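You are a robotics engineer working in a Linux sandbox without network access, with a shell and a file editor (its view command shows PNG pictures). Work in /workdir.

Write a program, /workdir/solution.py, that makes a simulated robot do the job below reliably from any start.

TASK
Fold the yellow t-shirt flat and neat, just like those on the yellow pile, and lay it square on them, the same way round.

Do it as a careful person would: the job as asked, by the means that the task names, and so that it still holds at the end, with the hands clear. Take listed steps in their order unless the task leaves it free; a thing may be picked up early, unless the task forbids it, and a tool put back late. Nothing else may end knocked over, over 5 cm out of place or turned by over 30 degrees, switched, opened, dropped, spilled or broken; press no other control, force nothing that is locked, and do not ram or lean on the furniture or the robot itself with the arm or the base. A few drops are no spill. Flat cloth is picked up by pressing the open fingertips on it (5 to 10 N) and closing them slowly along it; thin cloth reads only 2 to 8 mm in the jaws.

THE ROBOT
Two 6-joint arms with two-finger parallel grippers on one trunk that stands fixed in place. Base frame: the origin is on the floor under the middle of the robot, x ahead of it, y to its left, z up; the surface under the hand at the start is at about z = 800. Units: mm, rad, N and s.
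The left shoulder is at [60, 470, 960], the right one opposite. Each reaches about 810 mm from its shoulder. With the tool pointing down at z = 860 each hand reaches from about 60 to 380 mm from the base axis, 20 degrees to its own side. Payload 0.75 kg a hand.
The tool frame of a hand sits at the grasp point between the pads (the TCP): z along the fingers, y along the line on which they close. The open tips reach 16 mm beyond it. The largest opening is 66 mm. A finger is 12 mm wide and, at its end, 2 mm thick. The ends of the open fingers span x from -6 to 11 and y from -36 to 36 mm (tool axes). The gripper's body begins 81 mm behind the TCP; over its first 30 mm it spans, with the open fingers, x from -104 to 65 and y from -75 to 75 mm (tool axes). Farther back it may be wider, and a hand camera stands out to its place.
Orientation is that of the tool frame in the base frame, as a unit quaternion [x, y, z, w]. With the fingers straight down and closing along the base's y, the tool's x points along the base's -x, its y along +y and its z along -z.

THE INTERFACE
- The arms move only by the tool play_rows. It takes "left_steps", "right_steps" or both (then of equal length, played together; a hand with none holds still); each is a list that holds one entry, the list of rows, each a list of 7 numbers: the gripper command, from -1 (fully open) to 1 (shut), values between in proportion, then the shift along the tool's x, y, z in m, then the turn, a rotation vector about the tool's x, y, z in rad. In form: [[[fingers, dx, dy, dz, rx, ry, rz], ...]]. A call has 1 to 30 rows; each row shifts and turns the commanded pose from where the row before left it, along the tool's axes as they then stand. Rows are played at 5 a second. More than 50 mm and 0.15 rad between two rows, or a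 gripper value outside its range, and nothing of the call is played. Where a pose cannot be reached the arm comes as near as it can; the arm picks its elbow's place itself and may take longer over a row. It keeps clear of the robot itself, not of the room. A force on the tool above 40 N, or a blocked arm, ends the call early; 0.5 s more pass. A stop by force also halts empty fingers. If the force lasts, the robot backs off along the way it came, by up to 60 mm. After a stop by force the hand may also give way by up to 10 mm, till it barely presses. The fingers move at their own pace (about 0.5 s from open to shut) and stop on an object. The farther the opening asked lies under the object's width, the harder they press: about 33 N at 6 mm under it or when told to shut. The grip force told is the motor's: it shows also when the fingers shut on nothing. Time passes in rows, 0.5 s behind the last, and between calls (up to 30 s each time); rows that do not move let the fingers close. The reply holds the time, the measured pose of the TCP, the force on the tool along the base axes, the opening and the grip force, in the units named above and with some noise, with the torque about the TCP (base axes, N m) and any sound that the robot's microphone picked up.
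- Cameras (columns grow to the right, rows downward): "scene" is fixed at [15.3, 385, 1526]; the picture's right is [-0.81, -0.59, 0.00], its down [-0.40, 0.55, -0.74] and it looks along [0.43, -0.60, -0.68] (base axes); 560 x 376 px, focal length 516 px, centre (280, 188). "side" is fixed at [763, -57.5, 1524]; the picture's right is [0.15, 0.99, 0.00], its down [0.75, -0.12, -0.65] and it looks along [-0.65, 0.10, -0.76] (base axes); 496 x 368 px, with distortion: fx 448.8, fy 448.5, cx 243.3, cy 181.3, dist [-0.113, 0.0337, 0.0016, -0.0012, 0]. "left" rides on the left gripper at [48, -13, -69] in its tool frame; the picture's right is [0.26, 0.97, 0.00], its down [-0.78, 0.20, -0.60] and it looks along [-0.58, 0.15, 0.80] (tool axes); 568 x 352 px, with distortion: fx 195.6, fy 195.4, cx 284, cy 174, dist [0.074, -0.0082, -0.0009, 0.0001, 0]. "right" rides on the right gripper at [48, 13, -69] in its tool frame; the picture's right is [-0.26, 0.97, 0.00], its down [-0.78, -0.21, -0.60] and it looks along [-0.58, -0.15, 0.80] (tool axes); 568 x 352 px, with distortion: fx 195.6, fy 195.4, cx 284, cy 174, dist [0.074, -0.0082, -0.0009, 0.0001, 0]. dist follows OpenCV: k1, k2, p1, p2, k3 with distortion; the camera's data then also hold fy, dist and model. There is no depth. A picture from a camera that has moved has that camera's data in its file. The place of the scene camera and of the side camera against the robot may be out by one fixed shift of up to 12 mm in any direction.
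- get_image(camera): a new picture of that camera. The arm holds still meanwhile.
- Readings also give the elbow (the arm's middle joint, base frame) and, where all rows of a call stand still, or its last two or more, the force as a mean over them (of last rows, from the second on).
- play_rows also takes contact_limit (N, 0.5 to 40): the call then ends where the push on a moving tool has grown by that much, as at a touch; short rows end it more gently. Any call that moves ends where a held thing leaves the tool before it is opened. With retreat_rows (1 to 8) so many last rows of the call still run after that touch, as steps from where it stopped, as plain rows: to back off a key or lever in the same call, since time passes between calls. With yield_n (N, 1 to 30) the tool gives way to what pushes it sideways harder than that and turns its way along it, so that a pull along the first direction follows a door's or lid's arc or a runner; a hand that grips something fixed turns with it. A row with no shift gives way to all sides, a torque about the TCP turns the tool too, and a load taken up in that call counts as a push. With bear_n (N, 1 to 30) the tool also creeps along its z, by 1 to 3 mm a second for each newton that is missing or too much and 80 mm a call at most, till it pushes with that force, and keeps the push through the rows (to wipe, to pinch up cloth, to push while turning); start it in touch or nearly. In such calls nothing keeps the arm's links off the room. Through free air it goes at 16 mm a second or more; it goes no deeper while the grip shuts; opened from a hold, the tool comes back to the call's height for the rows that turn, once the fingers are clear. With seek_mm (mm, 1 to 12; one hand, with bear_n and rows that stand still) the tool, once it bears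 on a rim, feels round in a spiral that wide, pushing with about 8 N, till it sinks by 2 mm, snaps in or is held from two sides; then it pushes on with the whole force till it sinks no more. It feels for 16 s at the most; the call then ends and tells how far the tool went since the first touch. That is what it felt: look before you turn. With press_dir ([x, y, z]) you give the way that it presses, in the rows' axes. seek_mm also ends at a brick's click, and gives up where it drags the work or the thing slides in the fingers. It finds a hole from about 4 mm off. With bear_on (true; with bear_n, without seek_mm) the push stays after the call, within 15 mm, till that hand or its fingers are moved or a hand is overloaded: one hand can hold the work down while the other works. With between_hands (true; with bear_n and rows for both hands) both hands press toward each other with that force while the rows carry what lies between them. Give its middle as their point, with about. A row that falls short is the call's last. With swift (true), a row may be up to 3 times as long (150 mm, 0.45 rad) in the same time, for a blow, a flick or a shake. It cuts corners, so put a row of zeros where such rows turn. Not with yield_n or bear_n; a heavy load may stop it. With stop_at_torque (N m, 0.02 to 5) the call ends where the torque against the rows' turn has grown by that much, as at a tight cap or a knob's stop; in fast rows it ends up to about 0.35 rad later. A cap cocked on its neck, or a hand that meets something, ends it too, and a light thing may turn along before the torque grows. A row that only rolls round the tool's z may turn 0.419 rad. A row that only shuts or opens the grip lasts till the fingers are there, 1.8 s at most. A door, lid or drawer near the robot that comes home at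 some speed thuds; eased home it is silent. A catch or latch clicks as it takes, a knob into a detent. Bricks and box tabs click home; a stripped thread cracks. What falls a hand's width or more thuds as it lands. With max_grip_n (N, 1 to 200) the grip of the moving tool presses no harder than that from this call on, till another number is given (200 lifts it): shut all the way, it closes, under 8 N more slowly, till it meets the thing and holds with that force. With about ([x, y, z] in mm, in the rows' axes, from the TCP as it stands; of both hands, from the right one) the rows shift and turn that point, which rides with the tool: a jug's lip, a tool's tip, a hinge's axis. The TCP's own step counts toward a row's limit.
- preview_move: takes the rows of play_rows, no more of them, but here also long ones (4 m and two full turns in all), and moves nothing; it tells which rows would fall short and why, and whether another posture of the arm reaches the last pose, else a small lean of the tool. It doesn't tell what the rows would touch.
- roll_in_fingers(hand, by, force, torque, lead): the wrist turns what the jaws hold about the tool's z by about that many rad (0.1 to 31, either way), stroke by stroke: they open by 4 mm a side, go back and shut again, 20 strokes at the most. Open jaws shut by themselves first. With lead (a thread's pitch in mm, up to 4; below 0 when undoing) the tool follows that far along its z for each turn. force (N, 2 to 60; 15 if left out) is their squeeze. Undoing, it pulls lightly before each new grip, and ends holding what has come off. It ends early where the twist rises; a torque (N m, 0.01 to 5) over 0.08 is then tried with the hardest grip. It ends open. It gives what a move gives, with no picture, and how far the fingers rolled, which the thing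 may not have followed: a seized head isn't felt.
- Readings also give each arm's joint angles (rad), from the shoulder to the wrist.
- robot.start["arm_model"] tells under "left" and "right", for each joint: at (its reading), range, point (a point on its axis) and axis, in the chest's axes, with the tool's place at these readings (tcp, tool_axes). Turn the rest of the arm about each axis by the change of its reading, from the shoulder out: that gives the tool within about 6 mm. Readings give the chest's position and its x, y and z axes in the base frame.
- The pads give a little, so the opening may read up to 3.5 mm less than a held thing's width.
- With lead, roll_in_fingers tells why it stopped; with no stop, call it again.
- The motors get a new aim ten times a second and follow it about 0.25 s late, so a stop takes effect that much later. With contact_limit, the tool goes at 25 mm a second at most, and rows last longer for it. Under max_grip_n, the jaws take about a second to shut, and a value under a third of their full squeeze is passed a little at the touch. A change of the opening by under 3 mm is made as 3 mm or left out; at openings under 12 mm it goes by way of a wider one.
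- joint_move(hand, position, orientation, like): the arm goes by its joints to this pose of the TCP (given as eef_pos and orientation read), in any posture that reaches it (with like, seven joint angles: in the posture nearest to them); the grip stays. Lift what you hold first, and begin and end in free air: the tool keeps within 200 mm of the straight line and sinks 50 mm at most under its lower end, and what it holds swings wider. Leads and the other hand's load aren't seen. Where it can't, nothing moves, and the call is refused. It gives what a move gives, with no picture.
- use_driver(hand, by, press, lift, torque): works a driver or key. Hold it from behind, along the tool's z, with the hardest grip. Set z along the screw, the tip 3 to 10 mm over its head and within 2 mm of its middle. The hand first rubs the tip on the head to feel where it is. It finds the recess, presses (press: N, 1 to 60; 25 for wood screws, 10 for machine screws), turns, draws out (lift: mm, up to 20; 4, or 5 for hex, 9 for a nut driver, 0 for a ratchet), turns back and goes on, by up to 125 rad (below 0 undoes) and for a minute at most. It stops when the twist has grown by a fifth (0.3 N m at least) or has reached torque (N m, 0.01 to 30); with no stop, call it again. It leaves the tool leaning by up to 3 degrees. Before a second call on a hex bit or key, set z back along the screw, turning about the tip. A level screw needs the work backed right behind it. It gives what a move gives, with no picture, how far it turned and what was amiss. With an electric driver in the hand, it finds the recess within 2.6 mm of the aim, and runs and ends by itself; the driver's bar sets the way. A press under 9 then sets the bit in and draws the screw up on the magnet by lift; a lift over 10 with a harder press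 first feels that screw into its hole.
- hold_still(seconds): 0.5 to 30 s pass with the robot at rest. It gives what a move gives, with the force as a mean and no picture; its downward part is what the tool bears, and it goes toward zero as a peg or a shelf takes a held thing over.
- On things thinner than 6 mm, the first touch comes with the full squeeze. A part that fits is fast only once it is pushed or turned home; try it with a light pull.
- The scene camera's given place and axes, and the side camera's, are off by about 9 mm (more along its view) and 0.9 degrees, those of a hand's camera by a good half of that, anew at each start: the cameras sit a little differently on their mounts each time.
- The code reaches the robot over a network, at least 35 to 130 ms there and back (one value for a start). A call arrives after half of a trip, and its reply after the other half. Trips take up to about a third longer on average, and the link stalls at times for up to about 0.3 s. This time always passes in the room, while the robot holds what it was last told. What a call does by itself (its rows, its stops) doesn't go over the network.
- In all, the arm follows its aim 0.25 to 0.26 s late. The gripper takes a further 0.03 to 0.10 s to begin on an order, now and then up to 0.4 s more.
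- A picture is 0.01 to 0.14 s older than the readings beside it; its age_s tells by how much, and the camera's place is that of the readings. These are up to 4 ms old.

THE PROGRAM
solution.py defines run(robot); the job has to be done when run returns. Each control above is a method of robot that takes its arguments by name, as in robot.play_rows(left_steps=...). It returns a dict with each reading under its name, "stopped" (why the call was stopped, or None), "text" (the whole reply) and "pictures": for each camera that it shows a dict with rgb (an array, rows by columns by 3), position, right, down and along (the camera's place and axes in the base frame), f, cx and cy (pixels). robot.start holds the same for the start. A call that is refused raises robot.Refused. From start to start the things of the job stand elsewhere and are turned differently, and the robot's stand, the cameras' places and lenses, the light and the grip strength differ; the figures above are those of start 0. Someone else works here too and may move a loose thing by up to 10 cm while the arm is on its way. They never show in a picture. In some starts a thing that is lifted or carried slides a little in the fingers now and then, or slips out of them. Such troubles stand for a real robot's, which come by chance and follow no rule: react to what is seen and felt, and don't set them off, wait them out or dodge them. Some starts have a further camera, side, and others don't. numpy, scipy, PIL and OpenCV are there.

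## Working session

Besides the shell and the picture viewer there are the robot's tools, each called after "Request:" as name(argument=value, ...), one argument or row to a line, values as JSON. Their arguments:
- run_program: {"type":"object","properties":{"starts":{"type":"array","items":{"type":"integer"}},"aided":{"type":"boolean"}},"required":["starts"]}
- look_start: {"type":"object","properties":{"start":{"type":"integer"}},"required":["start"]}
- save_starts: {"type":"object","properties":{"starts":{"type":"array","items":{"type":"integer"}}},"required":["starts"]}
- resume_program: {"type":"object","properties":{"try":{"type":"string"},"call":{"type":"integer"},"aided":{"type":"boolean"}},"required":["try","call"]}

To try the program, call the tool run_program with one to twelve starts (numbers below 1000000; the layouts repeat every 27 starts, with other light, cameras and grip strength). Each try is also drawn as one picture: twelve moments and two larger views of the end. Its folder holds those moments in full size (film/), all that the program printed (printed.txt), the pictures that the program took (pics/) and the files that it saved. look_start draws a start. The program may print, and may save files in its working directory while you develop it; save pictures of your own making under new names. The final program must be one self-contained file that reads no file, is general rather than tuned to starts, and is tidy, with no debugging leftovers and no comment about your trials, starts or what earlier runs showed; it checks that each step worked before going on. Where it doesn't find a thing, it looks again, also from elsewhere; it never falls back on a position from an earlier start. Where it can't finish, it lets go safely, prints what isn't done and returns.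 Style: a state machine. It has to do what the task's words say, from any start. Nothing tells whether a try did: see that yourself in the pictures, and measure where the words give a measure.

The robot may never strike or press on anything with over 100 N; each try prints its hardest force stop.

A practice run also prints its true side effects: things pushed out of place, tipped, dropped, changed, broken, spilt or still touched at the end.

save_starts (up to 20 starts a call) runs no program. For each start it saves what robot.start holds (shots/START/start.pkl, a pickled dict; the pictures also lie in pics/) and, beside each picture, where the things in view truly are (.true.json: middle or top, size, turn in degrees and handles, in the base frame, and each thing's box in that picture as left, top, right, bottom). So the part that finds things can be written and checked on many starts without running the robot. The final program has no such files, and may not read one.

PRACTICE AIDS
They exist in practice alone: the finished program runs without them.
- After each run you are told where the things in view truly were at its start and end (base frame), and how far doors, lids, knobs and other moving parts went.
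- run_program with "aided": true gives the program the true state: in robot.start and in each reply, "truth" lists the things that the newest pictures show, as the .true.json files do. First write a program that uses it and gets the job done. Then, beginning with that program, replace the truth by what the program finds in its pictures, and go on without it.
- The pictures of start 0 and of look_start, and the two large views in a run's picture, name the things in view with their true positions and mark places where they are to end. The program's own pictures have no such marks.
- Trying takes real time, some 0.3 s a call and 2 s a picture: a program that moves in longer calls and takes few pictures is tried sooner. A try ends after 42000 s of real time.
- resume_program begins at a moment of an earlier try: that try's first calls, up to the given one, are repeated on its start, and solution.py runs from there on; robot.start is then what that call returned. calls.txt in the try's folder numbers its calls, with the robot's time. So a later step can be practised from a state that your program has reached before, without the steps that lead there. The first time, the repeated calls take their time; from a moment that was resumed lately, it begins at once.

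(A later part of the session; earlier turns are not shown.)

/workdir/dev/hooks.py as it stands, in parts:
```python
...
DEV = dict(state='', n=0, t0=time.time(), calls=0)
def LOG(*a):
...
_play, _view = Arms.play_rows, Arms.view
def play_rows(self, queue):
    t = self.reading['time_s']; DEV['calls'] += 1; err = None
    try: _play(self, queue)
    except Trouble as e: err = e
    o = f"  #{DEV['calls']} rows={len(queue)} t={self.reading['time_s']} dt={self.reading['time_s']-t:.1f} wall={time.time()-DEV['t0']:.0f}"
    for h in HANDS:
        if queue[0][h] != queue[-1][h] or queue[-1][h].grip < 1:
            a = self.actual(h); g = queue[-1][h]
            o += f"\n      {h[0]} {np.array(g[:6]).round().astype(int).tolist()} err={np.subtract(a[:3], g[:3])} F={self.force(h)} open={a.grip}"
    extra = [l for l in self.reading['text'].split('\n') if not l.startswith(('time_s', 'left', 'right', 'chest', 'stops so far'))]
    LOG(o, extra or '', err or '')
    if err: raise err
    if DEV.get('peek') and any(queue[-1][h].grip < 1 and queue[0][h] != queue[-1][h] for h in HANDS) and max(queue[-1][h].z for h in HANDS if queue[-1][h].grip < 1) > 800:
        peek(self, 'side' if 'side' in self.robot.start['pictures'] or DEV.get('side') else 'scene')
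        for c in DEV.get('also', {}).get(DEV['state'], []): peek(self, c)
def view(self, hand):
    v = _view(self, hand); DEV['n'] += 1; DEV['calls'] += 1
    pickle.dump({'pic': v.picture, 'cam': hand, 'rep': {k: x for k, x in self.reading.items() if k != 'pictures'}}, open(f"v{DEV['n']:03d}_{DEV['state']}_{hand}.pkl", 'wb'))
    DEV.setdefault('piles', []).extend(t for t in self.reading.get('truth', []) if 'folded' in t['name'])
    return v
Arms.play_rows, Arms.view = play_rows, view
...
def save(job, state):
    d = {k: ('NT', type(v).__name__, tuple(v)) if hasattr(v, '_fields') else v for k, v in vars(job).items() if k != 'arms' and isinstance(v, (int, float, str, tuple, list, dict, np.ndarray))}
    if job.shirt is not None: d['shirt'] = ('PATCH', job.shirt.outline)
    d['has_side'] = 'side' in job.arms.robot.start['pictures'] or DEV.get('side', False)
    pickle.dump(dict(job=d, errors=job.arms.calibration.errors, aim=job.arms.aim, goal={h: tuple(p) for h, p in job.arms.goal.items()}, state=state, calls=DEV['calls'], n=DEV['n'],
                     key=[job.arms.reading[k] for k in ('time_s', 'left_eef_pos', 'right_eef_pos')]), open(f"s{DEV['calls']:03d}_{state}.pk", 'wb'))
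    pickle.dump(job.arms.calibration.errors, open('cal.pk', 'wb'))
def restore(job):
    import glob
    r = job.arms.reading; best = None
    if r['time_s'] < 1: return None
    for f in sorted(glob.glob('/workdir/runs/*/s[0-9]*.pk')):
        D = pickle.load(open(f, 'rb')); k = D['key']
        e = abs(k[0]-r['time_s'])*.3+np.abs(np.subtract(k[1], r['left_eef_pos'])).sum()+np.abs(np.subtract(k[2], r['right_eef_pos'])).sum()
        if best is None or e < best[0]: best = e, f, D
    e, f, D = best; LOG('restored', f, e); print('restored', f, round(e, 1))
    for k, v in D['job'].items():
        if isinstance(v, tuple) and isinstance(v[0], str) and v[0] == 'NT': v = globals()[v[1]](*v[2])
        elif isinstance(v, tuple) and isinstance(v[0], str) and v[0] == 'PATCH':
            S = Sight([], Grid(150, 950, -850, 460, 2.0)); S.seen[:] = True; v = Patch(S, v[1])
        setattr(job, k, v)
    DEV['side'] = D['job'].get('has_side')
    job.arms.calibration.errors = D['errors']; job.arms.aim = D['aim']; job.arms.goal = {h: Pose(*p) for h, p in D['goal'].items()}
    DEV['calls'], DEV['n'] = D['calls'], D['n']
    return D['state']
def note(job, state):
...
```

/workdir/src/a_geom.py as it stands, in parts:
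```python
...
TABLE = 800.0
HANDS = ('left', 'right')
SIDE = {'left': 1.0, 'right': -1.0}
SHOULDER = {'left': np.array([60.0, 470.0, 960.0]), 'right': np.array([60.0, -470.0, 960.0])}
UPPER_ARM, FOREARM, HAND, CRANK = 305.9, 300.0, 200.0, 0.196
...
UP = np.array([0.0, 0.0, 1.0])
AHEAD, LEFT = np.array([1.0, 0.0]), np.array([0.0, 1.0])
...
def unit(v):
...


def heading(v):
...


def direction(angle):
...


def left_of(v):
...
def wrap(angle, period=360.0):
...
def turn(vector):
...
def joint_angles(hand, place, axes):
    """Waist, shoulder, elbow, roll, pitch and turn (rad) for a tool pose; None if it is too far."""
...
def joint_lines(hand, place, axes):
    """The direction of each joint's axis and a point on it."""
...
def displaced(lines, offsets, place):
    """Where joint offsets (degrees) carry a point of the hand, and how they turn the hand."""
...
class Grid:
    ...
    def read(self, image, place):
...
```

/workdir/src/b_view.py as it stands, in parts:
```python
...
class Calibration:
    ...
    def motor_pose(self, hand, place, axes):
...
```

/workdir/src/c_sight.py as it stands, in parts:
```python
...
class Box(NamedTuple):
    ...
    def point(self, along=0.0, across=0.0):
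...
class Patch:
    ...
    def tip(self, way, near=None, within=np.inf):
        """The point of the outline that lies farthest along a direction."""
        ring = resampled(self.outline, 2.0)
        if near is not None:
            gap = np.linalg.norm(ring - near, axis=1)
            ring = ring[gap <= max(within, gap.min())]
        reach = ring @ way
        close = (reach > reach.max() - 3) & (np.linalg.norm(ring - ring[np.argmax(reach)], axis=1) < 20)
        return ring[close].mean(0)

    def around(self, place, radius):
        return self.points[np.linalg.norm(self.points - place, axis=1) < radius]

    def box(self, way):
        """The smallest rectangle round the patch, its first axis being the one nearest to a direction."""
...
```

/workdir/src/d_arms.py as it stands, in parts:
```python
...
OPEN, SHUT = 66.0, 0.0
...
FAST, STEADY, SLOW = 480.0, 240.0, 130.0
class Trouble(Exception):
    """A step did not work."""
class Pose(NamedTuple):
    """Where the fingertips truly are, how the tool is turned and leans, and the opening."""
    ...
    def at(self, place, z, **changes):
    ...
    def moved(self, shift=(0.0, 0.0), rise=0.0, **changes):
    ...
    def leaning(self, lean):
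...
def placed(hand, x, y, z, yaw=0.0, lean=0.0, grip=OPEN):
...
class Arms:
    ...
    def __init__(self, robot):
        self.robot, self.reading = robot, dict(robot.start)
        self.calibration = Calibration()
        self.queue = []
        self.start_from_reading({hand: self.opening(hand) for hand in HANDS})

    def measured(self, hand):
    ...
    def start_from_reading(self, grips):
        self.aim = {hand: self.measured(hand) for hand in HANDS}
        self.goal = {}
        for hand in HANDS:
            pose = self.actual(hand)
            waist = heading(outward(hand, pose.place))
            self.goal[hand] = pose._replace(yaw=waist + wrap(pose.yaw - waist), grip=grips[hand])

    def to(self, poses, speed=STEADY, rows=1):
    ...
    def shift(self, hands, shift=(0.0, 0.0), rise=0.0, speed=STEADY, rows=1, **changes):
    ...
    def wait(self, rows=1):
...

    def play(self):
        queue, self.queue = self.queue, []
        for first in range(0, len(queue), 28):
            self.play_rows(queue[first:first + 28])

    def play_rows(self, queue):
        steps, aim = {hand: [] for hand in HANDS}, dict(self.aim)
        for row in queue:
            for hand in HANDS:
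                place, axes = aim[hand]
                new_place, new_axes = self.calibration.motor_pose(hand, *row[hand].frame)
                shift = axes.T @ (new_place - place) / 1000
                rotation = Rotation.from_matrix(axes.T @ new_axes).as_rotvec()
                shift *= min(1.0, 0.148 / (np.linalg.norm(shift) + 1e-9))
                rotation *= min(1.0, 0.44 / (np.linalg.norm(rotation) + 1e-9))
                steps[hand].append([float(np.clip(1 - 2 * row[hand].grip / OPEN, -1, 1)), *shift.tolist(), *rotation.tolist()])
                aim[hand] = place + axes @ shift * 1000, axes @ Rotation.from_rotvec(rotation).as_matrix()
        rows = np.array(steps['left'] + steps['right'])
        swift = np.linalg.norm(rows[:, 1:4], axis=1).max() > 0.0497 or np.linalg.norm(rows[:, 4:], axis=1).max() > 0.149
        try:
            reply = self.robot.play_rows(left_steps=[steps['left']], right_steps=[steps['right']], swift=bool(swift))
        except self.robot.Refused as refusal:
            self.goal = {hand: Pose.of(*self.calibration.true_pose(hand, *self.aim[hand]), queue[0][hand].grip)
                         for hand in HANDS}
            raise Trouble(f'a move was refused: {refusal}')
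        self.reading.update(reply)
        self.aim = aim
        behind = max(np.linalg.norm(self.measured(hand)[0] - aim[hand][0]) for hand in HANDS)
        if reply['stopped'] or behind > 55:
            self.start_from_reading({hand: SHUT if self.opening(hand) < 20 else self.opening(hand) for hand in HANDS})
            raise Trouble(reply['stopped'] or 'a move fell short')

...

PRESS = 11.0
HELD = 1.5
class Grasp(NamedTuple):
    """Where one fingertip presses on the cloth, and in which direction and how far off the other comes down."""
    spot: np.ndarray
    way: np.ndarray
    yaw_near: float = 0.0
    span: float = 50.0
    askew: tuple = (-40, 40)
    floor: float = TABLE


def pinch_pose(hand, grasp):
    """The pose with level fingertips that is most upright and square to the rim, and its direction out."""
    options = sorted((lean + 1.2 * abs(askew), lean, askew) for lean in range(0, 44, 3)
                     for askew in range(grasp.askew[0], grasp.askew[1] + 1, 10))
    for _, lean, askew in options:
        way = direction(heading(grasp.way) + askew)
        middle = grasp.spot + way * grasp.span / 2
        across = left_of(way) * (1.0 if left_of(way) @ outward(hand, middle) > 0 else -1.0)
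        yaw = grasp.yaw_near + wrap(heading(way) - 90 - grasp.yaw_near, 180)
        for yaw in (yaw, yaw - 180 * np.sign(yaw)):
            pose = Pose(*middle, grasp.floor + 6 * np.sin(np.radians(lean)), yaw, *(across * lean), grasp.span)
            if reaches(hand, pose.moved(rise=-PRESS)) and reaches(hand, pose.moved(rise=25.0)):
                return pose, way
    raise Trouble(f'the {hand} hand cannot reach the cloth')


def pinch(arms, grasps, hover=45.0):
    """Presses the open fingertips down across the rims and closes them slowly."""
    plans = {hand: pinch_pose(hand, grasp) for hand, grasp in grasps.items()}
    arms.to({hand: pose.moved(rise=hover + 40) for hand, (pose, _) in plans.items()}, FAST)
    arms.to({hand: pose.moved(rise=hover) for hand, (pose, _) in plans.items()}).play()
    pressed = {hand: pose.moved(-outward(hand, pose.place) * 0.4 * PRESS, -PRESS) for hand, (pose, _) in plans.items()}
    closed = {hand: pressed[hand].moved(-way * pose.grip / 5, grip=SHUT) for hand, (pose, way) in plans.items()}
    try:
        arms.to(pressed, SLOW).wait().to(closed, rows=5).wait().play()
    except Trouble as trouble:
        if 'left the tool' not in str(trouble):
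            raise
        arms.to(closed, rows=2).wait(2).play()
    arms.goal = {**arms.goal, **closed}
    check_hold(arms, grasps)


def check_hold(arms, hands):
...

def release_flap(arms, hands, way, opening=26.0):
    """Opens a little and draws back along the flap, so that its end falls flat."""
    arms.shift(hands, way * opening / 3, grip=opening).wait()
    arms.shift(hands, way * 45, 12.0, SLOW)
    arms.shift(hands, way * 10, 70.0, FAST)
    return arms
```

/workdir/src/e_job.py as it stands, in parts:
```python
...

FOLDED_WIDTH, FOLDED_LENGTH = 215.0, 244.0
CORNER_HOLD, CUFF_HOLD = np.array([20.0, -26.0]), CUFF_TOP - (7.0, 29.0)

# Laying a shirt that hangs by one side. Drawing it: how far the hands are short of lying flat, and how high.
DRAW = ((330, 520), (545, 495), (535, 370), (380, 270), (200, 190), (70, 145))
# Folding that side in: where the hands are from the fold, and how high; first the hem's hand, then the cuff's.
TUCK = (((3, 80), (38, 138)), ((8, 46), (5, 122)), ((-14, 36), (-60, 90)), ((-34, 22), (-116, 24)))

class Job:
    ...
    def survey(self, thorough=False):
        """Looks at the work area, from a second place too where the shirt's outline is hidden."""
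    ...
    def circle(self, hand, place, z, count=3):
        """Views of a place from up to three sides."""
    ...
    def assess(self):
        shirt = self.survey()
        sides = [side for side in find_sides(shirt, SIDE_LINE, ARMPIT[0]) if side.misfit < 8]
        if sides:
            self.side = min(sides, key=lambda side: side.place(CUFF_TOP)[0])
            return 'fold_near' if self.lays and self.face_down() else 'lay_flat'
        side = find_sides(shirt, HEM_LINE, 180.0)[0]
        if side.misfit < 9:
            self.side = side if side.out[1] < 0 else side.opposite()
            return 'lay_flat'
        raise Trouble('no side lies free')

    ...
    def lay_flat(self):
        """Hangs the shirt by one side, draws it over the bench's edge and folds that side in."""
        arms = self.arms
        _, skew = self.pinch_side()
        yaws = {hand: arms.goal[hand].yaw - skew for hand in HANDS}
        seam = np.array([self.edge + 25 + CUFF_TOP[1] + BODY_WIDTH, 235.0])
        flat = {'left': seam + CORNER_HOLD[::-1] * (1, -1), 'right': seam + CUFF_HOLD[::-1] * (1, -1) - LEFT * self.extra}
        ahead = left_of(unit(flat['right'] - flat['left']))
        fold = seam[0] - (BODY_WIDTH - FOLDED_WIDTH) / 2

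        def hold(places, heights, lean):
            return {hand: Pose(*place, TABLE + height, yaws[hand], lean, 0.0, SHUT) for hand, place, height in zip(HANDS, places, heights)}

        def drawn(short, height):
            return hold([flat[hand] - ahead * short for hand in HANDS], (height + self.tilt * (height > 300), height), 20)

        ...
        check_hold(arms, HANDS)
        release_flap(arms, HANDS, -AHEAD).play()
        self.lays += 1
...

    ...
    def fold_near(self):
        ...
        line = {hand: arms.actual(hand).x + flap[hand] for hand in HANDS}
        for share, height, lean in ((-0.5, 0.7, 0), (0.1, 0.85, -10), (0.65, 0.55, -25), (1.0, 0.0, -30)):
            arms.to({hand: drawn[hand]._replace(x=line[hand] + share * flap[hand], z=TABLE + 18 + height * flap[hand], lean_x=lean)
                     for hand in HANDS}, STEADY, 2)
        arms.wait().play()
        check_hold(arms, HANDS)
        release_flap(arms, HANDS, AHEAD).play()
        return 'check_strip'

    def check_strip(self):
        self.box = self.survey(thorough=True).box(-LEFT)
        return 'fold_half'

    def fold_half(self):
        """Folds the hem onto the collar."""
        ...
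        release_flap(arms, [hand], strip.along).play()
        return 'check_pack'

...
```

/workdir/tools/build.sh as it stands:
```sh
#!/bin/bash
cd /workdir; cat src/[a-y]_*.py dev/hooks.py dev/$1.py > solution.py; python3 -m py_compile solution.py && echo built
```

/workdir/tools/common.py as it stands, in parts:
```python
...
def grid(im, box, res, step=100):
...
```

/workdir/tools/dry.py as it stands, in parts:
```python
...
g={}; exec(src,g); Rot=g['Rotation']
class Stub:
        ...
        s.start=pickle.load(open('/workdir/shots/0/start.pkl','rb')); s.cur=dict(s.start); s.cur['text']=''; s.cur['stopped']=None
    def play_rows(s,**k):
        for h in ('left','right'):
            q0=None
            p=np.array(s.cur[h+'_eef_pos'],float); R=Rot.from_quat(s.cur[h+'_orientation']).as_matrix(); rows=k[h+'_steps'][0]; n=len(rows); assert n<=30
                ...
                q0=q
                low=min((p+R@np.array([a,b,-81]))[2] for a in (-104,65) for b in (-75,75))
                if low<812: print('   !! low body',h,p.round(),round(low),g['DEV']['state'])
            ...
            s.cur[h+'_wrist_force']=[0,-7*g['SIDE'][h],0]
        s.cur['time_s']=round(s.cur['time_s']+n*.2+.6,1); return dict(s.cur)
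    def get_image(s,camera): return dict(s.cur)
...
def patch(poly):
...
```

View /workdir/view/a.png

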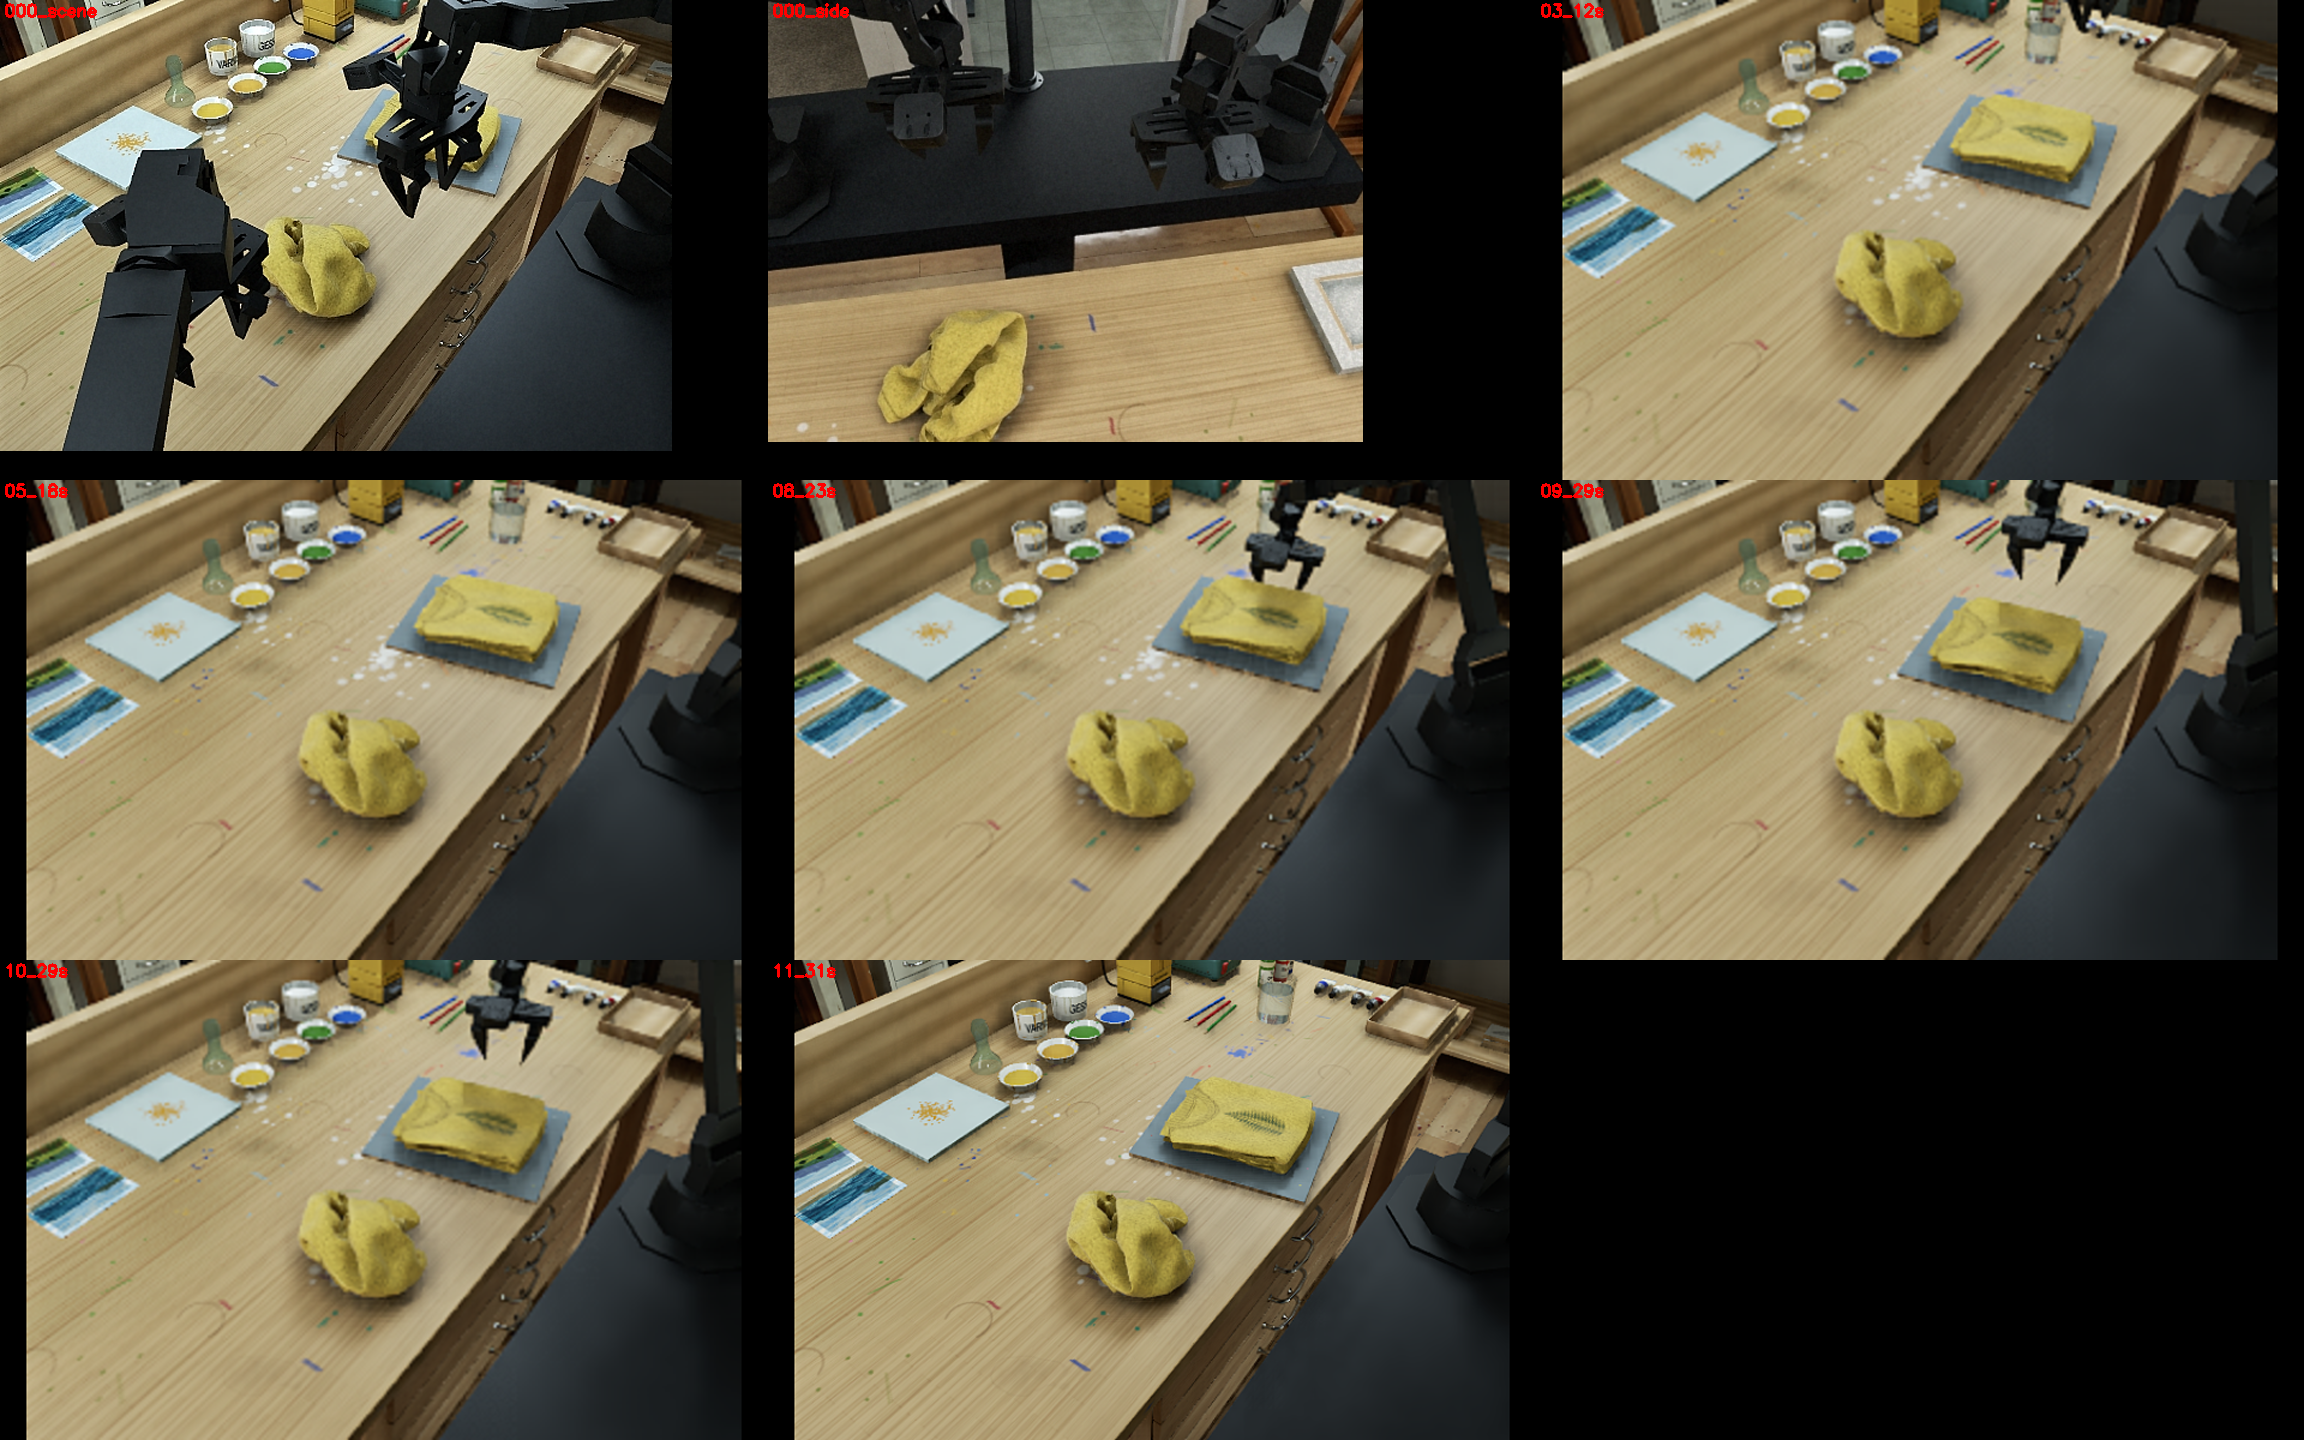

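```bash
cd /workdir; export OMP_NUM_THREADS=1; python3 - <<'E'
import re
p='src/d_arms.py'; s=open(p).read()
s=s.replace('''        self.queue = []
        self.start_from_reading''','''        self.queue = []
        self.sense = {hand: np.zeros(6) for hand in HANDS}
        self.start_from_reading''')
s=s.replace('''        self.aim = {hand: self.measured(hand) for hand in HANDS}
        self.goal = {}''','''        self.aim = {hand: self.measured(hand) for hand in HANDS}
        self.joints = dict.fromkeys(HANDS)
        self.goal = {}''')
s=s.replace('''    def play(self):
        queue, self.queue = self.queue, []
        for first in range(0, len(queue), 28):
            self.play_rows(queue[first:first + 28])

    def play_rows(self, queue):''','''    def play(self, pressing=False):
        queue, self.queue = self.queue, []
        for first in range(0, len(queue), 28):
            self.play_rows(queue[first:first + 28], pressing)

    def command(self, hand, pose, pressing):
        """What to tell the motors: each joint leads by its friction, and the shoulder by its sag too."""
        frame = self.calibration.motor_pose(hand, *pose.frame)
        joints = joint_angles(hand, *frame)
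        if joints is not None and self.joints[hand] is not None and not pressing:
            self.sense[hand] = np.clip(self.sense[hand] + np.degrees(joints - self.joints[hand]) / 0.3, -1, 1)
        self.joints[hand] = joints
        lines = joint_lines(hand, *frame)
        load = np.linalg.norm((lines[1][3] - lines[1][0])[:2]) / (UPPER_ARM + FOREARM)
        lead = self.sense[hand] * (0.1, 1.35 * load, 0.35, 0.0, 0.2, 0.0) - (0.0, 2.0 * load - 0.7, 0.0, 0.0, 0.3, 0.0)
        place, rotation = displaced(lines, lead, frame[0])
        return place, rotation @ frame[1]

    def play_rows(self, queue, pressing):''')
s=s.replace("new_place, new_axes = self.calibration.motor_pose(hand, *row[hand].frame)","new_place, new_axes = self.command(hand, row[hand], pressing)")
s=s.replace("PRESS = 11.0","PRESS = 8.0")
s=s.replace('''    floor: float = TABLE

''','''    least_lean: int = 0
    floor: float = TABLE

''')
s=s.replace("for lean in range(0, 44, 3)","for lean in range(grasp.least_lean, 44, 3)")
s=s.replace('''def pinch(arms, grasps, hover=45.0):
    """Presses the open fingertips down across the rims and closes them slowly."""''','''def pinch(arms, grasps, hover=45.0, sweep=0.2):
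    """Presses the open fingertips down across the rims and closes them slowly, sweeping inward."""''')
s=s.replace("pressed[hand].moved(-way * pose.grip / 5, grip=SHUT)","pressed[hand].moved(-way * pose.grip * sweep, grip=SHUT)")
s=s.replace(".to(closed, rows=5).wait().play()",".to(closed, rows=5).wait().play(pressing=True)")
s=s.replace("arms.to(closed, rows=2).wait(2).play()","arms.to(closed, rows=2).wait(2).play(pressing=True)")
i=s.index('def release_flap')
s=s[:i]+'''def release_flap(arms, way, opening=30.0):
    """Opens a little and draws the hands up and along the flap, so that its end falls flat."""
    arms.shift(HANDS, way * 0.4 * opening, grip=opening).wait()
    arms.shift(HANDS, way * 18, 28.0, SLOW)
    arms.shift(HANDS, rise=60.0, speed=FAST)
    return arms


def folded_over(pose, way):
    """The yaw that a hand needs once the rim that it holds is folded over along a direction."""
    return pose.yaw - 2 * wrap(pose.yaw + 90 - heading(way), 180)
'''
open(p,'w').write(s)

p='src/c_sight.py'; s=open(p).read()
s=s.replace('''    def around(self''','''    def inner_tip(self, way, depth):
        """The point farthest along a direction that lies this deep inside the outline."""
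        deep = cv2.distanceTransform(self.mask.astype(np.uint8), cv2.DIST_L2, 5) * self.grid.step >= depth
        points = self.grid.places[deep] if deep.any() else self.points
        return points[points @ way > (points @ way).max() - 2].mean(0)

    def around(self''')
open(p,'w').write(s)

p='src/e_job.py'; s=open(p).read()
s=s.replace('''DRAW = ((330, 520), (545, 495), (535, 370), (380, 270), (200, 190), (70, 145))''','''DRAW = ((330, 520), (545, 495), (535, 370), (380, 270), (200, 190), (70, 145))
INSET = 24.0''')
s=s.replace("TUCK = (((3, 80), (38, 138)), ((8, 46), (5, 122)), ((-14, 36), (-60, 90)), ((-34, 22), (-116, 24)))","TUCK = (((-2, 78), (38, 138)), ((3, 46), (5, 122)), ((-13, 37), (-60, 90)), ((-29, 26), (-113, 30)))")
s=s.replace('''            return hold([flat[hand] - ahead * short for hand in HANDS], (height + self.tilt * (height > 300), height), 20)''','''            return hold([flat['left'] - ahead * (short + self.lag * (height < 200)), flat['right'] - ahead * short], (height, height), 20)''')
s=s.replace("release_flap(arms, HANDS, -AHEAD)","release_flap(arms, -AHEAD)").replace("release_flap(arms, HANDS, AHEAD)","release_flap(arms, AHEAD)")
s=s.replace('''        for share, height, lean in ((-0.5, 0.7, 0), (0.1, 0.85, -10), (0.65, 0.55, -25), (1.0, 0.0, -30)):
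            arms.to({hand: drawn[hand]._replace(x=line[hand] + share * flap[hand], z=TABLE + 18 + height * flap[hand], lean_x=lean)
                     for hand in HANDS}, STEADY, 2)''','''        for share, height, lean in ((-0.5, 0.6, 0), (0.1, 0.75, -10), (0.65, 0.48, -25), (1.0, 0.0, -30)):
            arms.to({hand: drawn[hand]._replace(x=line[hand] + share * flap[hand], z=TABLE + 27 + height * flap[hand], lean_x=lean,
                                                yaw=folded_over(drawn[hand], AHEAD) if share > 0 else drawn[hand].yaw)
                     for hand in HANDS}, STEADY, 2)''')
i=s.index('    def fold_half')
s=s[:i]+'''    def pinch_end(self, way, near_hand):
        """Takes the strip or the pack by both corners of one end; returns where the hands hold it."""
        grasps = {}
        for hand in HANDS:
            across = left_of(way) * np.sign(left_of(way)[0]) * (-1 if hand == near_hand else 1)
            turning = int(np.sign(left_of(way) @ across))
            grasps[hand] = Grasp(self.shirt.inner_tip(unit(way + across), INSET), way, askew=tuple(sorted((0, 50 * turning))),
                                 least_lean=27 * (hand == near_hand))
        pinch(self.arms, grasps, sweep=0.33)
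        return {hand: grasp.spot for hand, grasp in grasps.items()}

    def fold_half(self):
        """Lifts the hem by its corners, which draws the strip to the left, and lays it on the shoulders."""
        arms, strip = self.arms, self.box
        spots = self.pinch_end(-strip.along, 'right')
        middle = (spots['left'] + spots['right']) / 2
        span = np.linalg.norm(spots['left'] - spots['right']) + 3
        xs = {'left': middle[0] + span / 2, 'right': middle[0] - span / 2}
        skew = wrap(heading(spots['left'] - spots['right']))
        held = {hand: arms.goal[hand]._replace(yaw=arms.goal[hand].yaw - skew) for hand in HANDS}
        top = SHOULDER['right'][1] + np.sqrt(765.0 ** 2 - (xs['right'] - SHOULDER['right'][0]) ** 2)
        fold = top - 22 + (strip.length - 475)

        def hold(y, height, share):
            return {hand: pose.at((xs[hand], y), TABLE + height, yaw=pose.yaw + share * (folded_over(pose, LEFT) - pose.yaw))
                    for hand, pose in held.items()}

        arms.shift(HANDS, rise=40.0)
        arms.to(hold((middle[1] + top) / 2, 150, 0.3)).to(hold(top, 270, 0.5)).wait().play()
        check_hold(arms, HANDS)
        for back, height, share in ((0, 218, 0.5), (75, 170, 0.6), (150, 100, 0.8), (198, 38, 1.0)):
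            arms.to(hold(fold - back, height, share), STEADY - 40)
        arms.wait().play()
        check_hold(arms, HANDS)
        release_flap(arms, -LEFT).play()
        return 'check_pack'

    def check_pack(self):
        self.box = self.survey(thorough=True).box(-LEFT)
        return 'fetch_pile'

    def slide_board(self, centre, angle):
        """Pushes the board by its edges, with the open fingertips, until it lies at a place."""
        arms, hand = self.arms, 'right'
        for _ in range(5):
            board = self.board
            miss, twist = centre - board.centre, wrap(angle - heading(board.along))
            if np.linalg.norm(miss) < 18 and abs(twist) < 12:
                return
            normal, depth = max(((way * sign, size / 2) for way, size in ((board.along, board.length), (left_of(board.along), board.width))
                                 for sign in (1, -1)), key=lambda edge: edge[0] @ miss)
            twist = np.clip(twist, -np.linalg.norm(miss) / 16, np.linalg.norm(miss) / 16)
            slant = np.clip(wrap(heading(miss) - heading(normal) - twist / 2), -20, 20)
            way = direction(heading(normal) + twist / 2 + slant)
            travel = miss @ way
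            aside = -depth * np.tan(np.radians(slant)) - 12000 * np.radians(twist) / travel

            def behind(share, gap, height):
                facing = direction(heading(normal) + share * twist)
                place = board.centre + way * share * travel - facing * (depth + 8 + gap) + left_of(facing) * aside
                return {hand: Pose(*place, TABLE + height, wrap(heading(normal), 180) + share * twist)}

            arms.to(behind(0, 16, 130), FAST).to(behind(0, 16, 30)).to(behind(0, 16, 3), SLOW).to(behind(0, -4, 3), SLOW / 2)
            arms.to(behind(1, -6, 3), SLOW).to(behind(1, 20, 8), SLOW).to(behind(1, 20, 130), FAST).play()
            self.find_board(board.centre + way * travel)
        raise Trouble('the board with the pile does not go to its place')

    def fetch_pile(self):
        """Slides the board with the pile to where both hands reach it."""
        self.arms.to({'left': placed('left', self.edge + 20, 440, 1100)}, FAST)
        self.find_board(np.array([500.0, -560.0]))
        self.home = self.board
        self.slide_board(np.array([min(self.edge + 150, 455.0), self.shirt.outline[:, 1].min() - 20 - self.board.width / 2]), 0.0)
        return 'stack'

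    def stack(self):
        """Lifts the folded shirt by its open end and lays it on the pile, face up."""
        arms, pack, pile = self.arms, self.box, self.pile
        spots = self.pinch_end(pack.along, 'left')
        line = spots['right'] - spots['left']
        middle, span = (spots['left'] + spots['right']) / 2, np.linalg.norm(line) + 3
        hang = (middle - pack.point(-pack.length / 2)) @ pack.along
        held = dict(arms.goal)
        twist = wrap(heading(-left_of(pile.along)) - heading(line))
        aside = (middle - pack.centre) @ left_of(pack.along)

        def hold(place, z, turned, share):
            spin = turn(UP * twist * turned)[:2, :2]
            return {hand: pose.at(place - SIDE[hand] * spin @ unit(line) * span / 2, z,
                                  yaw=pose.yaw + share * (folded_over(pose, pack.along) - pose.yaw) + twist * turned)
                    .leaning(spin @ pose.lean * (1.0 if hand == 'left' else 1 - turned)) for hand, pose in held.items()}

        def over(ahead, height, share):
            return hold(pile.point(ahead - pack.length / 2, -aside), PILE_TOP + height, 1.0, share)

        arms.shift(HANDS, rise=40.0)
        arms.to(hold(middle - pack.along * 35, TABLE + 190, 0.0, 0.3)).to(hold(middle - pack.along * 35, PILE_TOP + hang + 50, 0.0, 0.5))
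        arms.to(over(-20, hang + 35, 0.5), STEADY - 60).wait(2).play()
        check_hold(arms, HANDS)
        for ahead, height, share in ((0.05, 0.92, 0.5), (0.28, 0.77, 0.6), (0.6, 0.5, 0.75), (0.86, 0.27, 0.9)):
            arms.to(over(ahead * hang, height * hang, share), SLOW + 30)
        arms.to(over(hang - 2, 32, 1.0), SLOW).wait().play()
        check_hold(arms, HANDS)
        release_flap(arms, pile.along).play()
        return 'inspect'

    def inspect(self):
        self.arms.to({'left': placed('left', self.edge + 20, 440, 1100)}, FAST)
        self.find_board(self.board.centre)
        return 'put_back'

    def put_back(self):
        self.slide_board(self.home.centre, heading(self.home.along))
        return 'done'
'''
s=s.replace("FOLDED_WIDTH, FOLDED_LENGTH = 215.0, 244.0","FOLDED_WIDTH, FOLDED_LENGTH = 215.0, 244.0\nPILE_TOP = TABLE + 50")
open(p,'w').write(s)

p='dev/hooks.py'; s=open(p).read()
s=s.replace("def play_rows(self, queue):","def play_rows(self, queue, pressing):").replace("_play(self, queue)","_play(self, queue, pressing)")
s=s.replace("    DEV.setdefault('piles', []).extend(t for t in self.reading.get('truth', []) if 'folded' in t['name'])\n","""    for t in self.reading.get('truth', []):
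        if 'board' in t['name']: DEV['board'] = t
        if 'folded' in t['name']: DEV['top' if t['centre'][2] > 830 else 'low'] = t
""")
s=s.replace("state=state, calls","sense=job.arms.sense, state=state, calls").replace("    DEV['calls'], DEV['n'] = D","    job.arms.sense = D.get('sense', job.arms.sense)\n    DEV['calls'], DEV['n'] = D")
s+='''def true_board(job, near):
    job.circle('right', near, 1150.0)
    b, t = DEV['board'], DEV['top']; LOG('   board', b['centre'], b['yaw'], 'top', t['centre'], t['yaw'])
    job.board = Box(np.array(b['centre'][:2], float), direction(b['yaw'] + 90), 310.0, 270.0)
    job.pile = Box(np.array(t['centre'][:2], float), direction(t['yaw'] + 90), 244.0, 215.0)
'''
open(p,'w').write(s)

p='tools/dry.py'; s=open(p).read()
s=s.replace('''    def play_rows(s,**k):
''','''    def play_rows(s,**k):
        B={}
''')
s=s.replace('''                low=min(''','''                sp=[((0,50,-96),33),((0,-50,-96),33),((-85,0,-110),32),((48,0,-69),25),((0,0,-150),40),((0,0,-200),45),((0,0,-30),30)]
                b=[(p+R@np.array(c),rr) for c,rr in sp]; pts=g['joint_lines'](h,p,R)[1]; b+=[(pts[3]+(pts[2]-pts[3])*t,32) for t in (.2,.4,.6,.8)]
                B.setdefault(h,[]).append(b)
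                low=min(''')
s=s.replace("low=min((p+R@np.array([a,b,-81]))[2] for a in (-104,65) for b in (-75,75))","low=min((p+R@np.array(c))[2] for c in ((-104,30,-81),(-104,-30,-81),(65,25,-60),(65,-25,-60),(30,75,-81),(-30,75,-81),(30,-75,-81),(-30,-75,-81)))")
s=s.replace('''        s.cur['time_s']=round''','''        gap=[min(np.linalg.norm(a-b)-ra-rb for a,ra in L for b,rb in Rr) for L,Rr in zip(B['left'],B['right'])]
        if min(gap)<25: print('   !! close',round(min(gap)),'row',int(np.argmin(gap)),'of',len(gap),g['DEV']['state'])
        s.cur['time_s']=round''')
open(p,'w').write(s)
E
cat > dev/r5.py <<'E'
Job.face_down = face_down
Job.find_board = true_board
def run(robot):
    job = Job(robot); start = int(os.getcwd().split('start')[-1].split('_')[0])
    job.lays = 0; job.twist = [50, 75][start % 2]
    state = restore(job) or 'calibrate'
    job.extra = 0; job.hem_y = 165.0; job.lag = 25.0
    DEV['peek'] = True; DEV['also'] = {'stack': ['scene'], 'fold_half': ['scene', 'left'], 'fold_near': ['scene']}
    while state != 'done' and job.lays < 5:
        note(job, state)
        try: new = getattr(job, state)()
        except Trouble as e:
            print(state, 'TROUBLE', e); LOG('TROUBLE', e); job.arms.queue.clear(); return
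        if state == 'assess': print(new, 'assess misfit %.1f area %d' % (job.side.misfit, job.shirt.area / 1000))
        if state in ('check_strip', 'check_pack'): print(state, job.box.centre, round(heading(job.box.along)), np.round(job.box[2:]))
        state = new
    note(job, state)
E
cat > dev/d3.py <<'E'
half=np.array([(0,0),(288,0),(287,36),(374,86),(432,0),(480,-112),(470,-164)],float)
def shirt(o,ang,cut=None):
    full=np.vstack([half,(half*[1,-1]-[0,348])[::-1]])
    if cut: full[:,1]=np.maximum(full[:,1],-cut)
    a=g['direction'](ang); return patch(np.array(o)+full@np.array([a,-g['left_of'](a)]))
def step(J,name):
    g['DEV']['state']=name; t=J.arms.reading['time_s']; g['LOG']('==',name)
    try: getattr(J,name)()
    except g['Trouble'] as e: print('   TROUBLE',name,e); J.arms.queue.clear()
    return f"{name} {J.arms.reading['time_s']-t:.0f}"
for E,th in ((270,15),(320,-15),(370,0)):
    J=job(E); J.lag=25; J.extra=0; J.face_down=lambda: J.lays>=1; J.hem_y=165.; o=[]; print(E)
    J.shirt=shirt((E+118,235),-90,282); o.append(step(J,'assess')); o.append(step(J,'lay_flat'))
    o.append(step(J,'assess')); o.append(step(J,'fold_near'))
    f=max(E+235,540); y=J.hem_y; J.shirt=patch([(f,y),(f,y-475),(f-215,y-475),(f-215,y)]); o.append(step(J,'check_strip')); o.append(step(J,'fold_half'))
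    Y=-470+np.sqrt(765**2-(f-215+22-60)**2)-22
    J.shirt=patch([(f,Y),(f,Y-222),(f-45,Y-240),(f-170,Y-240),(f-215,Y-222),(f-215,Y)]); o.append(step(J,'check_pack'))
    def fb(near):
        J.circle('right',near,1150.); a=g['direction'](th if near[1]<-400 else 0)
        J.board=g['Box'](np.array(near),a,310.,270.); J.pile=g['Box'](np.array(near),a,244.,215.); print('   board',np.round(near))
    J.find_board=fb
    for n in ('fetch_pile','stack','inspect','put_back'): o.append(step(J,n))
    print(o,J.arms.reading['time_s'])
E
tools/build.sh r5 && python3 tools/dry.py dev/d3.py
```

```text
builtTraceback (most recent call last):
  File "/workdir/tools/dry.py", line 4, in <module>
    g={}; exec(src,g); Rot=g['Rotation']
          ~~~~^^^^^^^
  File "<string>", line 1119, in <module>
NameError: name 'face_down' is not defined
```

```bash
cd /workdir; export OMP_NUM_THREADS=1; sed -n '/^def face_down/,/^Job.face_down/p' dev/r2.py | head -4 >> dev/hooks.py; tail -12 dev/hooks.py | cut -c1-120; tools/build.sh r5 && python3 tools/dry.py dev/d3.py
```

```text
    DEV['state'] = state; save(job, state); LOG('==', state, 'call', DEV['calls'], 't', job.arms.reading['time_s'])
    for t in job.arms.reading.get('truth', []):
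        if t['name'] == 'yellow t-shirt': LOG('   truth', np.array(t['own_corners'], int).tolist(), 'neck', t['neck'], '
def true_board(job, near):
    job.circle('right', near, 1150.0)
    b, t = DEV['board'], DEV['top']; LOG('   board', b['centre'], b['yaw'], 'top', t['centre'], t['yaw'])
    job.board = Box(np.array(b['centre'][:2], float), direction(b['yaw'] + 90), 310.0, 270.0)
    job.pile = Box(np.array(t['centre'][:2], float), direction(t['yaw'] + 90), 244.0, 215.0)
def face_down(job):
    t = [t for t in job.arms.reading['truth'] if t['name'] == 'yellow t-shirt'][0]
    d = np.linalg.norm(np.array(t['own_corners'])[2:, :2] - job.side.place(CUFF_TOP), axis=1)
    return d[1] < d[0]
built
270
   !! low body right [322. 156. 806.] 811 fold_half
   !! low body right [322. 156. 806.] 811 fold_half
   !! low body right [324. 153. 806.] 811 fold_half
   !! low body right [326. 150. 805.] 811 fold_half
   !! low body right [327. 147. 805.] 811 fold_half
   !! low body right [329. 144. 805.] 811 fold_half
   !! low body right [331. 141. 805.] 811 fold_half
   !! low body right [331. 141. 805.] 811 fold_half
   board [ 500. -560.]
   board [ 420. -179.]
   !! close 5 row 5 of 7 stack
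   !! close 4 row 9 of 10 stack
   !! close -8 row 11 of 27 stack
   board [ 420. -179.]
   board [ 500. -560.]
['assess 1', 'lay_flat 15', 'assess 2', 'fold_near 11', 'check_strip 4', 'fold_half 12', 'check_pack 4', 'fetch_pile 23', 'stack 15', 'inspect 8', 'put_back 14'] 109.4
320
   !! low body right [338. 155. 805.] 806 fold_half
   !! low body right [338. 155. 805.] 806 fold_half
   !! low body right [339. 152. 805.] 806 fold_half
   !! low body right [341. 150. 805.] 806 fold_half
   !! low body right [343. 147. 805.] 806 fold_half
   !! low body right [344. 144. 805.] 806 fold_half
   !! low body right [346. 141. 805.] 806 fold_half
   !! low body right [346. 141. 805.] 806 fold_half
   board [ 500. -560.]
   board [ 455. -185.]
   !! close -7 row 5 of 7 stack
   !! close -8 row 8 of 10 stack
   !! close -18 row 0 of 27 stack
   board [ 455. -185.]
   board [ 500. -560.]
['assess 1', 'lay_flat 15', 'assess 2', 'fold_near 11', 'check_strip 4', 'fold_half 12', 'check_pack 4', 'fetch_pile 24', 'stack 15', 'inspect 8', 'put_back 14'] 111.0
370
   TROUBLE lay_flat the right hand cannot reach [ 818. -148.  945.]
   !! margin right [ 585. -198. 1204.] -1.0 assess
   !! low body right [385. 151. 805.] 806 fold_half
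   !! low body right [385. 151. 805.] 806 fold_half
   !! low body right [387. 149. 805.] 806 fold_half
   !! low body right [389. 146. 805.] 806 fold_half
   !! low body right [391. 144. 805.] 806 fold_half
   !! low body right [393. 141. 805.] 806 fold_half
   !! low body right [396. 139. 805.] 806 fold_half
   !! low body right [396. 139. 805.] 806 fold_half
   board [ 500. -560.]
   board [ 455. -207.]
   !! close -35 row 5 of 7 stack
   !! close -43 row 9 of 10 stack
   !! close -42 row 1 of 28 stack
   board [ 455. -207.]
   board [ 500. -560.]
['assess 1', 'lay_flat 8', 'assess 2', 'fold_near 11', 'check_strip 4', 'fold_half 12', 'check_pack 4', 'fetch_pile 22', 'stack 16', 'inspect 8', 'put_back 13'] 100.8
```

```bash
cd /workdir; sed -n '/== fold_half/,$p' /tmp/dry/log.txt | grep -v "rows=" | cut -c1-48 | awk '/== fold_half/{n++} n==1||n==3' | grep -v " 1165\| 1115\| 1150,\| 1100,"
```

```text
== fold_half
      l [517, 166, 845, 0, 0, 0] err=[ 0.5  0.8 
      r [334, 163, 849, 30, 34, 20] err=[-1.6  0
      l [515, 152, 792, 0, 0, 0] err=[ 0.3  1.  
      r [341, 146, 796, 30, 34, 20] err=[-1.9  0
      l [519, 240, 1070, 0, 2, -1] err=[1.5 0.3 
      r [345, 240, 1070, 0, 48, 55] err=[-2.   1
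      l [519, 19, 838, 0, 10, -10] err=[-0.5 -1.
      r [345, 19, 838, -30, 34, 20] err=[ 0.8  2
      l [519, -11, 926, 0, 17, -17] err=[-0.5 -1
      r [345, -11, 926, -30, 34, 20] err=[ 1.7  
== check_pack
== fetch_pile
      r [422, -329, 806, -90, 0, 0] err=[2.9 0.4
      r [422, -342, 930, -90, 0, 0] err=[ 3.   0
== stack
      l [348, -14, 848, 0, 27, 0] err=[-1.4 -0.4
      r [516, -14, 847, 0, 21, 0] err=[1.1 3.  1
      l [347, 5, 795, 0, 27, 0] err=[-1.7  0.  -
      r [513, 0, 794, 0, 24, 3] err=[1.  3.3 1.9
      l [280, -94, 1090, -90, 1, -29] err=[ 2.  
      r [280, -264, 1090, -90, 0, 0] err=[-1.8 -
      l [503, -94, 882, -90, 10, -40] err=[ 3.  
      r [503, -264, 882, -90, 0, 0] err=[3.6 0.7
      l [533, -94, 970, -90, 18, -49] err=[ 0.3 
      r [533, -264, 970, -90, 0, 0] err=[ 1.1 -0
== inspect
== put_back
      r [440, -407, 808, -75, 0, 0] err=[1.7 1. 
      r [440, -407, 930, -75, 0, 0] err=[ 2.7  1
== assess
== lay_flat
      l [442, 211, 845, -90, 0, 0] err=[-0.1  1.
      r [361, -138, 845, 103, 0, 0] err=[ 0.1 -1
      l [449, 213, 792, -90, 0, 0] err=[-0.4  1.
      r [369, -138, 792, 103, 0, 0] err=[-0.2 -1
      l [432, 138, 1320, -90, 47, -24] err=[-5. 
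      r [515, -209, 1320, 103, 51, 18] err=[-6.7
      l [684, 215, 826, -90, 30, 0] err=[ 4.2 -3
      r [600, -132, 830, 103, 30, 0] err=[ 2.9  
      l [654, 215, 914, -90, 30, 0] err=[ 2.1 -2
      r [570, -132, 918, 103, 30, 0] err=[ 1.6  
== assess
== fold_near
      l [442, 211, 845, -90, 0, 0] err=[-0.1  1.
      r [361, -138, 845, 103, 0, 0] err=[ 0.1 -1
      l [449, 213, 792, -90, 0, 0] err=[-0.4  1.
      r [369, -138, 792, 103, 0, 0] err=[-0.2 -1
      l [302, 145, 825, -90, 0, 0] err=[ 1.2 -2.
      r [221, -198, 845, 103, 0, 0] err=[0.3 1.5
      l [372, 145, 827, -90, -30, 0] err=[ 2.1 -
      r [452, -198, 827, 77, -30, 0] err=[2.  0.
      l [402, 145, 915, -90, -30, 0] err=[ 3.  -
      r [482, -198, 915, 77, -27, 2] err=[ 1.3 -
== check_strip
== fold_half
      l [581, 166, 845, 0, 5, -1] err=[ 0.9  0.7
      r [397, 160, 849, 40, 32, 27] err=[-1.6  0
      l [579, 151, 792, 0, 5, -1] err=[ 0.7  0.8
      r [406, 145, 796, 40, 32, 27] err=[-1.9  0
      l [583, 210, 1070, 0, 19, -8] err=[-2.8  2
      r [411, 210, 1070, 0, 45, 52] err=[-1.4  1
      l [583, -11, 838, 0, 27, -22] err=[-0.8 -1
      r [411, -11, 838, -40, 32, 27] err=[0.  0.
      l [583, -41, 926, 0, 32, -27] err=[ 0.3 -2
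      r [411, -41, 926, -40, 32, 27] err=[ 2.2  
== check_pack
== fetch_pile
      r [472, -370, 869, -90, 0, 0] err=[ 5.   0
== stack
      l [414, -42, 848, 0, 27, 0] err=[-1.1 -0.9
      r [580, -42, 848, 0, 33, 0] err=[-0.8  1.4
      l [413, -23, 795, 0, 27, 0] err=[-1.4 -0.5
      r [577, -28, 795, 0, 36, 3] err=[-1.3  1.3
      l [315, -123, 1090, -90, 5, -38] err=[-1.2
      r [315, -291, 1090, -90, 0, 0] err=[-2.2 -
      l [538, -123, 882, -90, 20, -52] err=[ 2.3
      r [538, -291, 882, -90, 0, 0] err=[3.4 0.3
      l [568, -123, 970, -90, 28, -61] err=[ 0.7
      r [568, -291, 970, -90, 0, 0] err=[ 1.7 -0
== inspect
== put_back
      r [483, -397, 930, -90, 0, 0] err=[ 2.7  1
```

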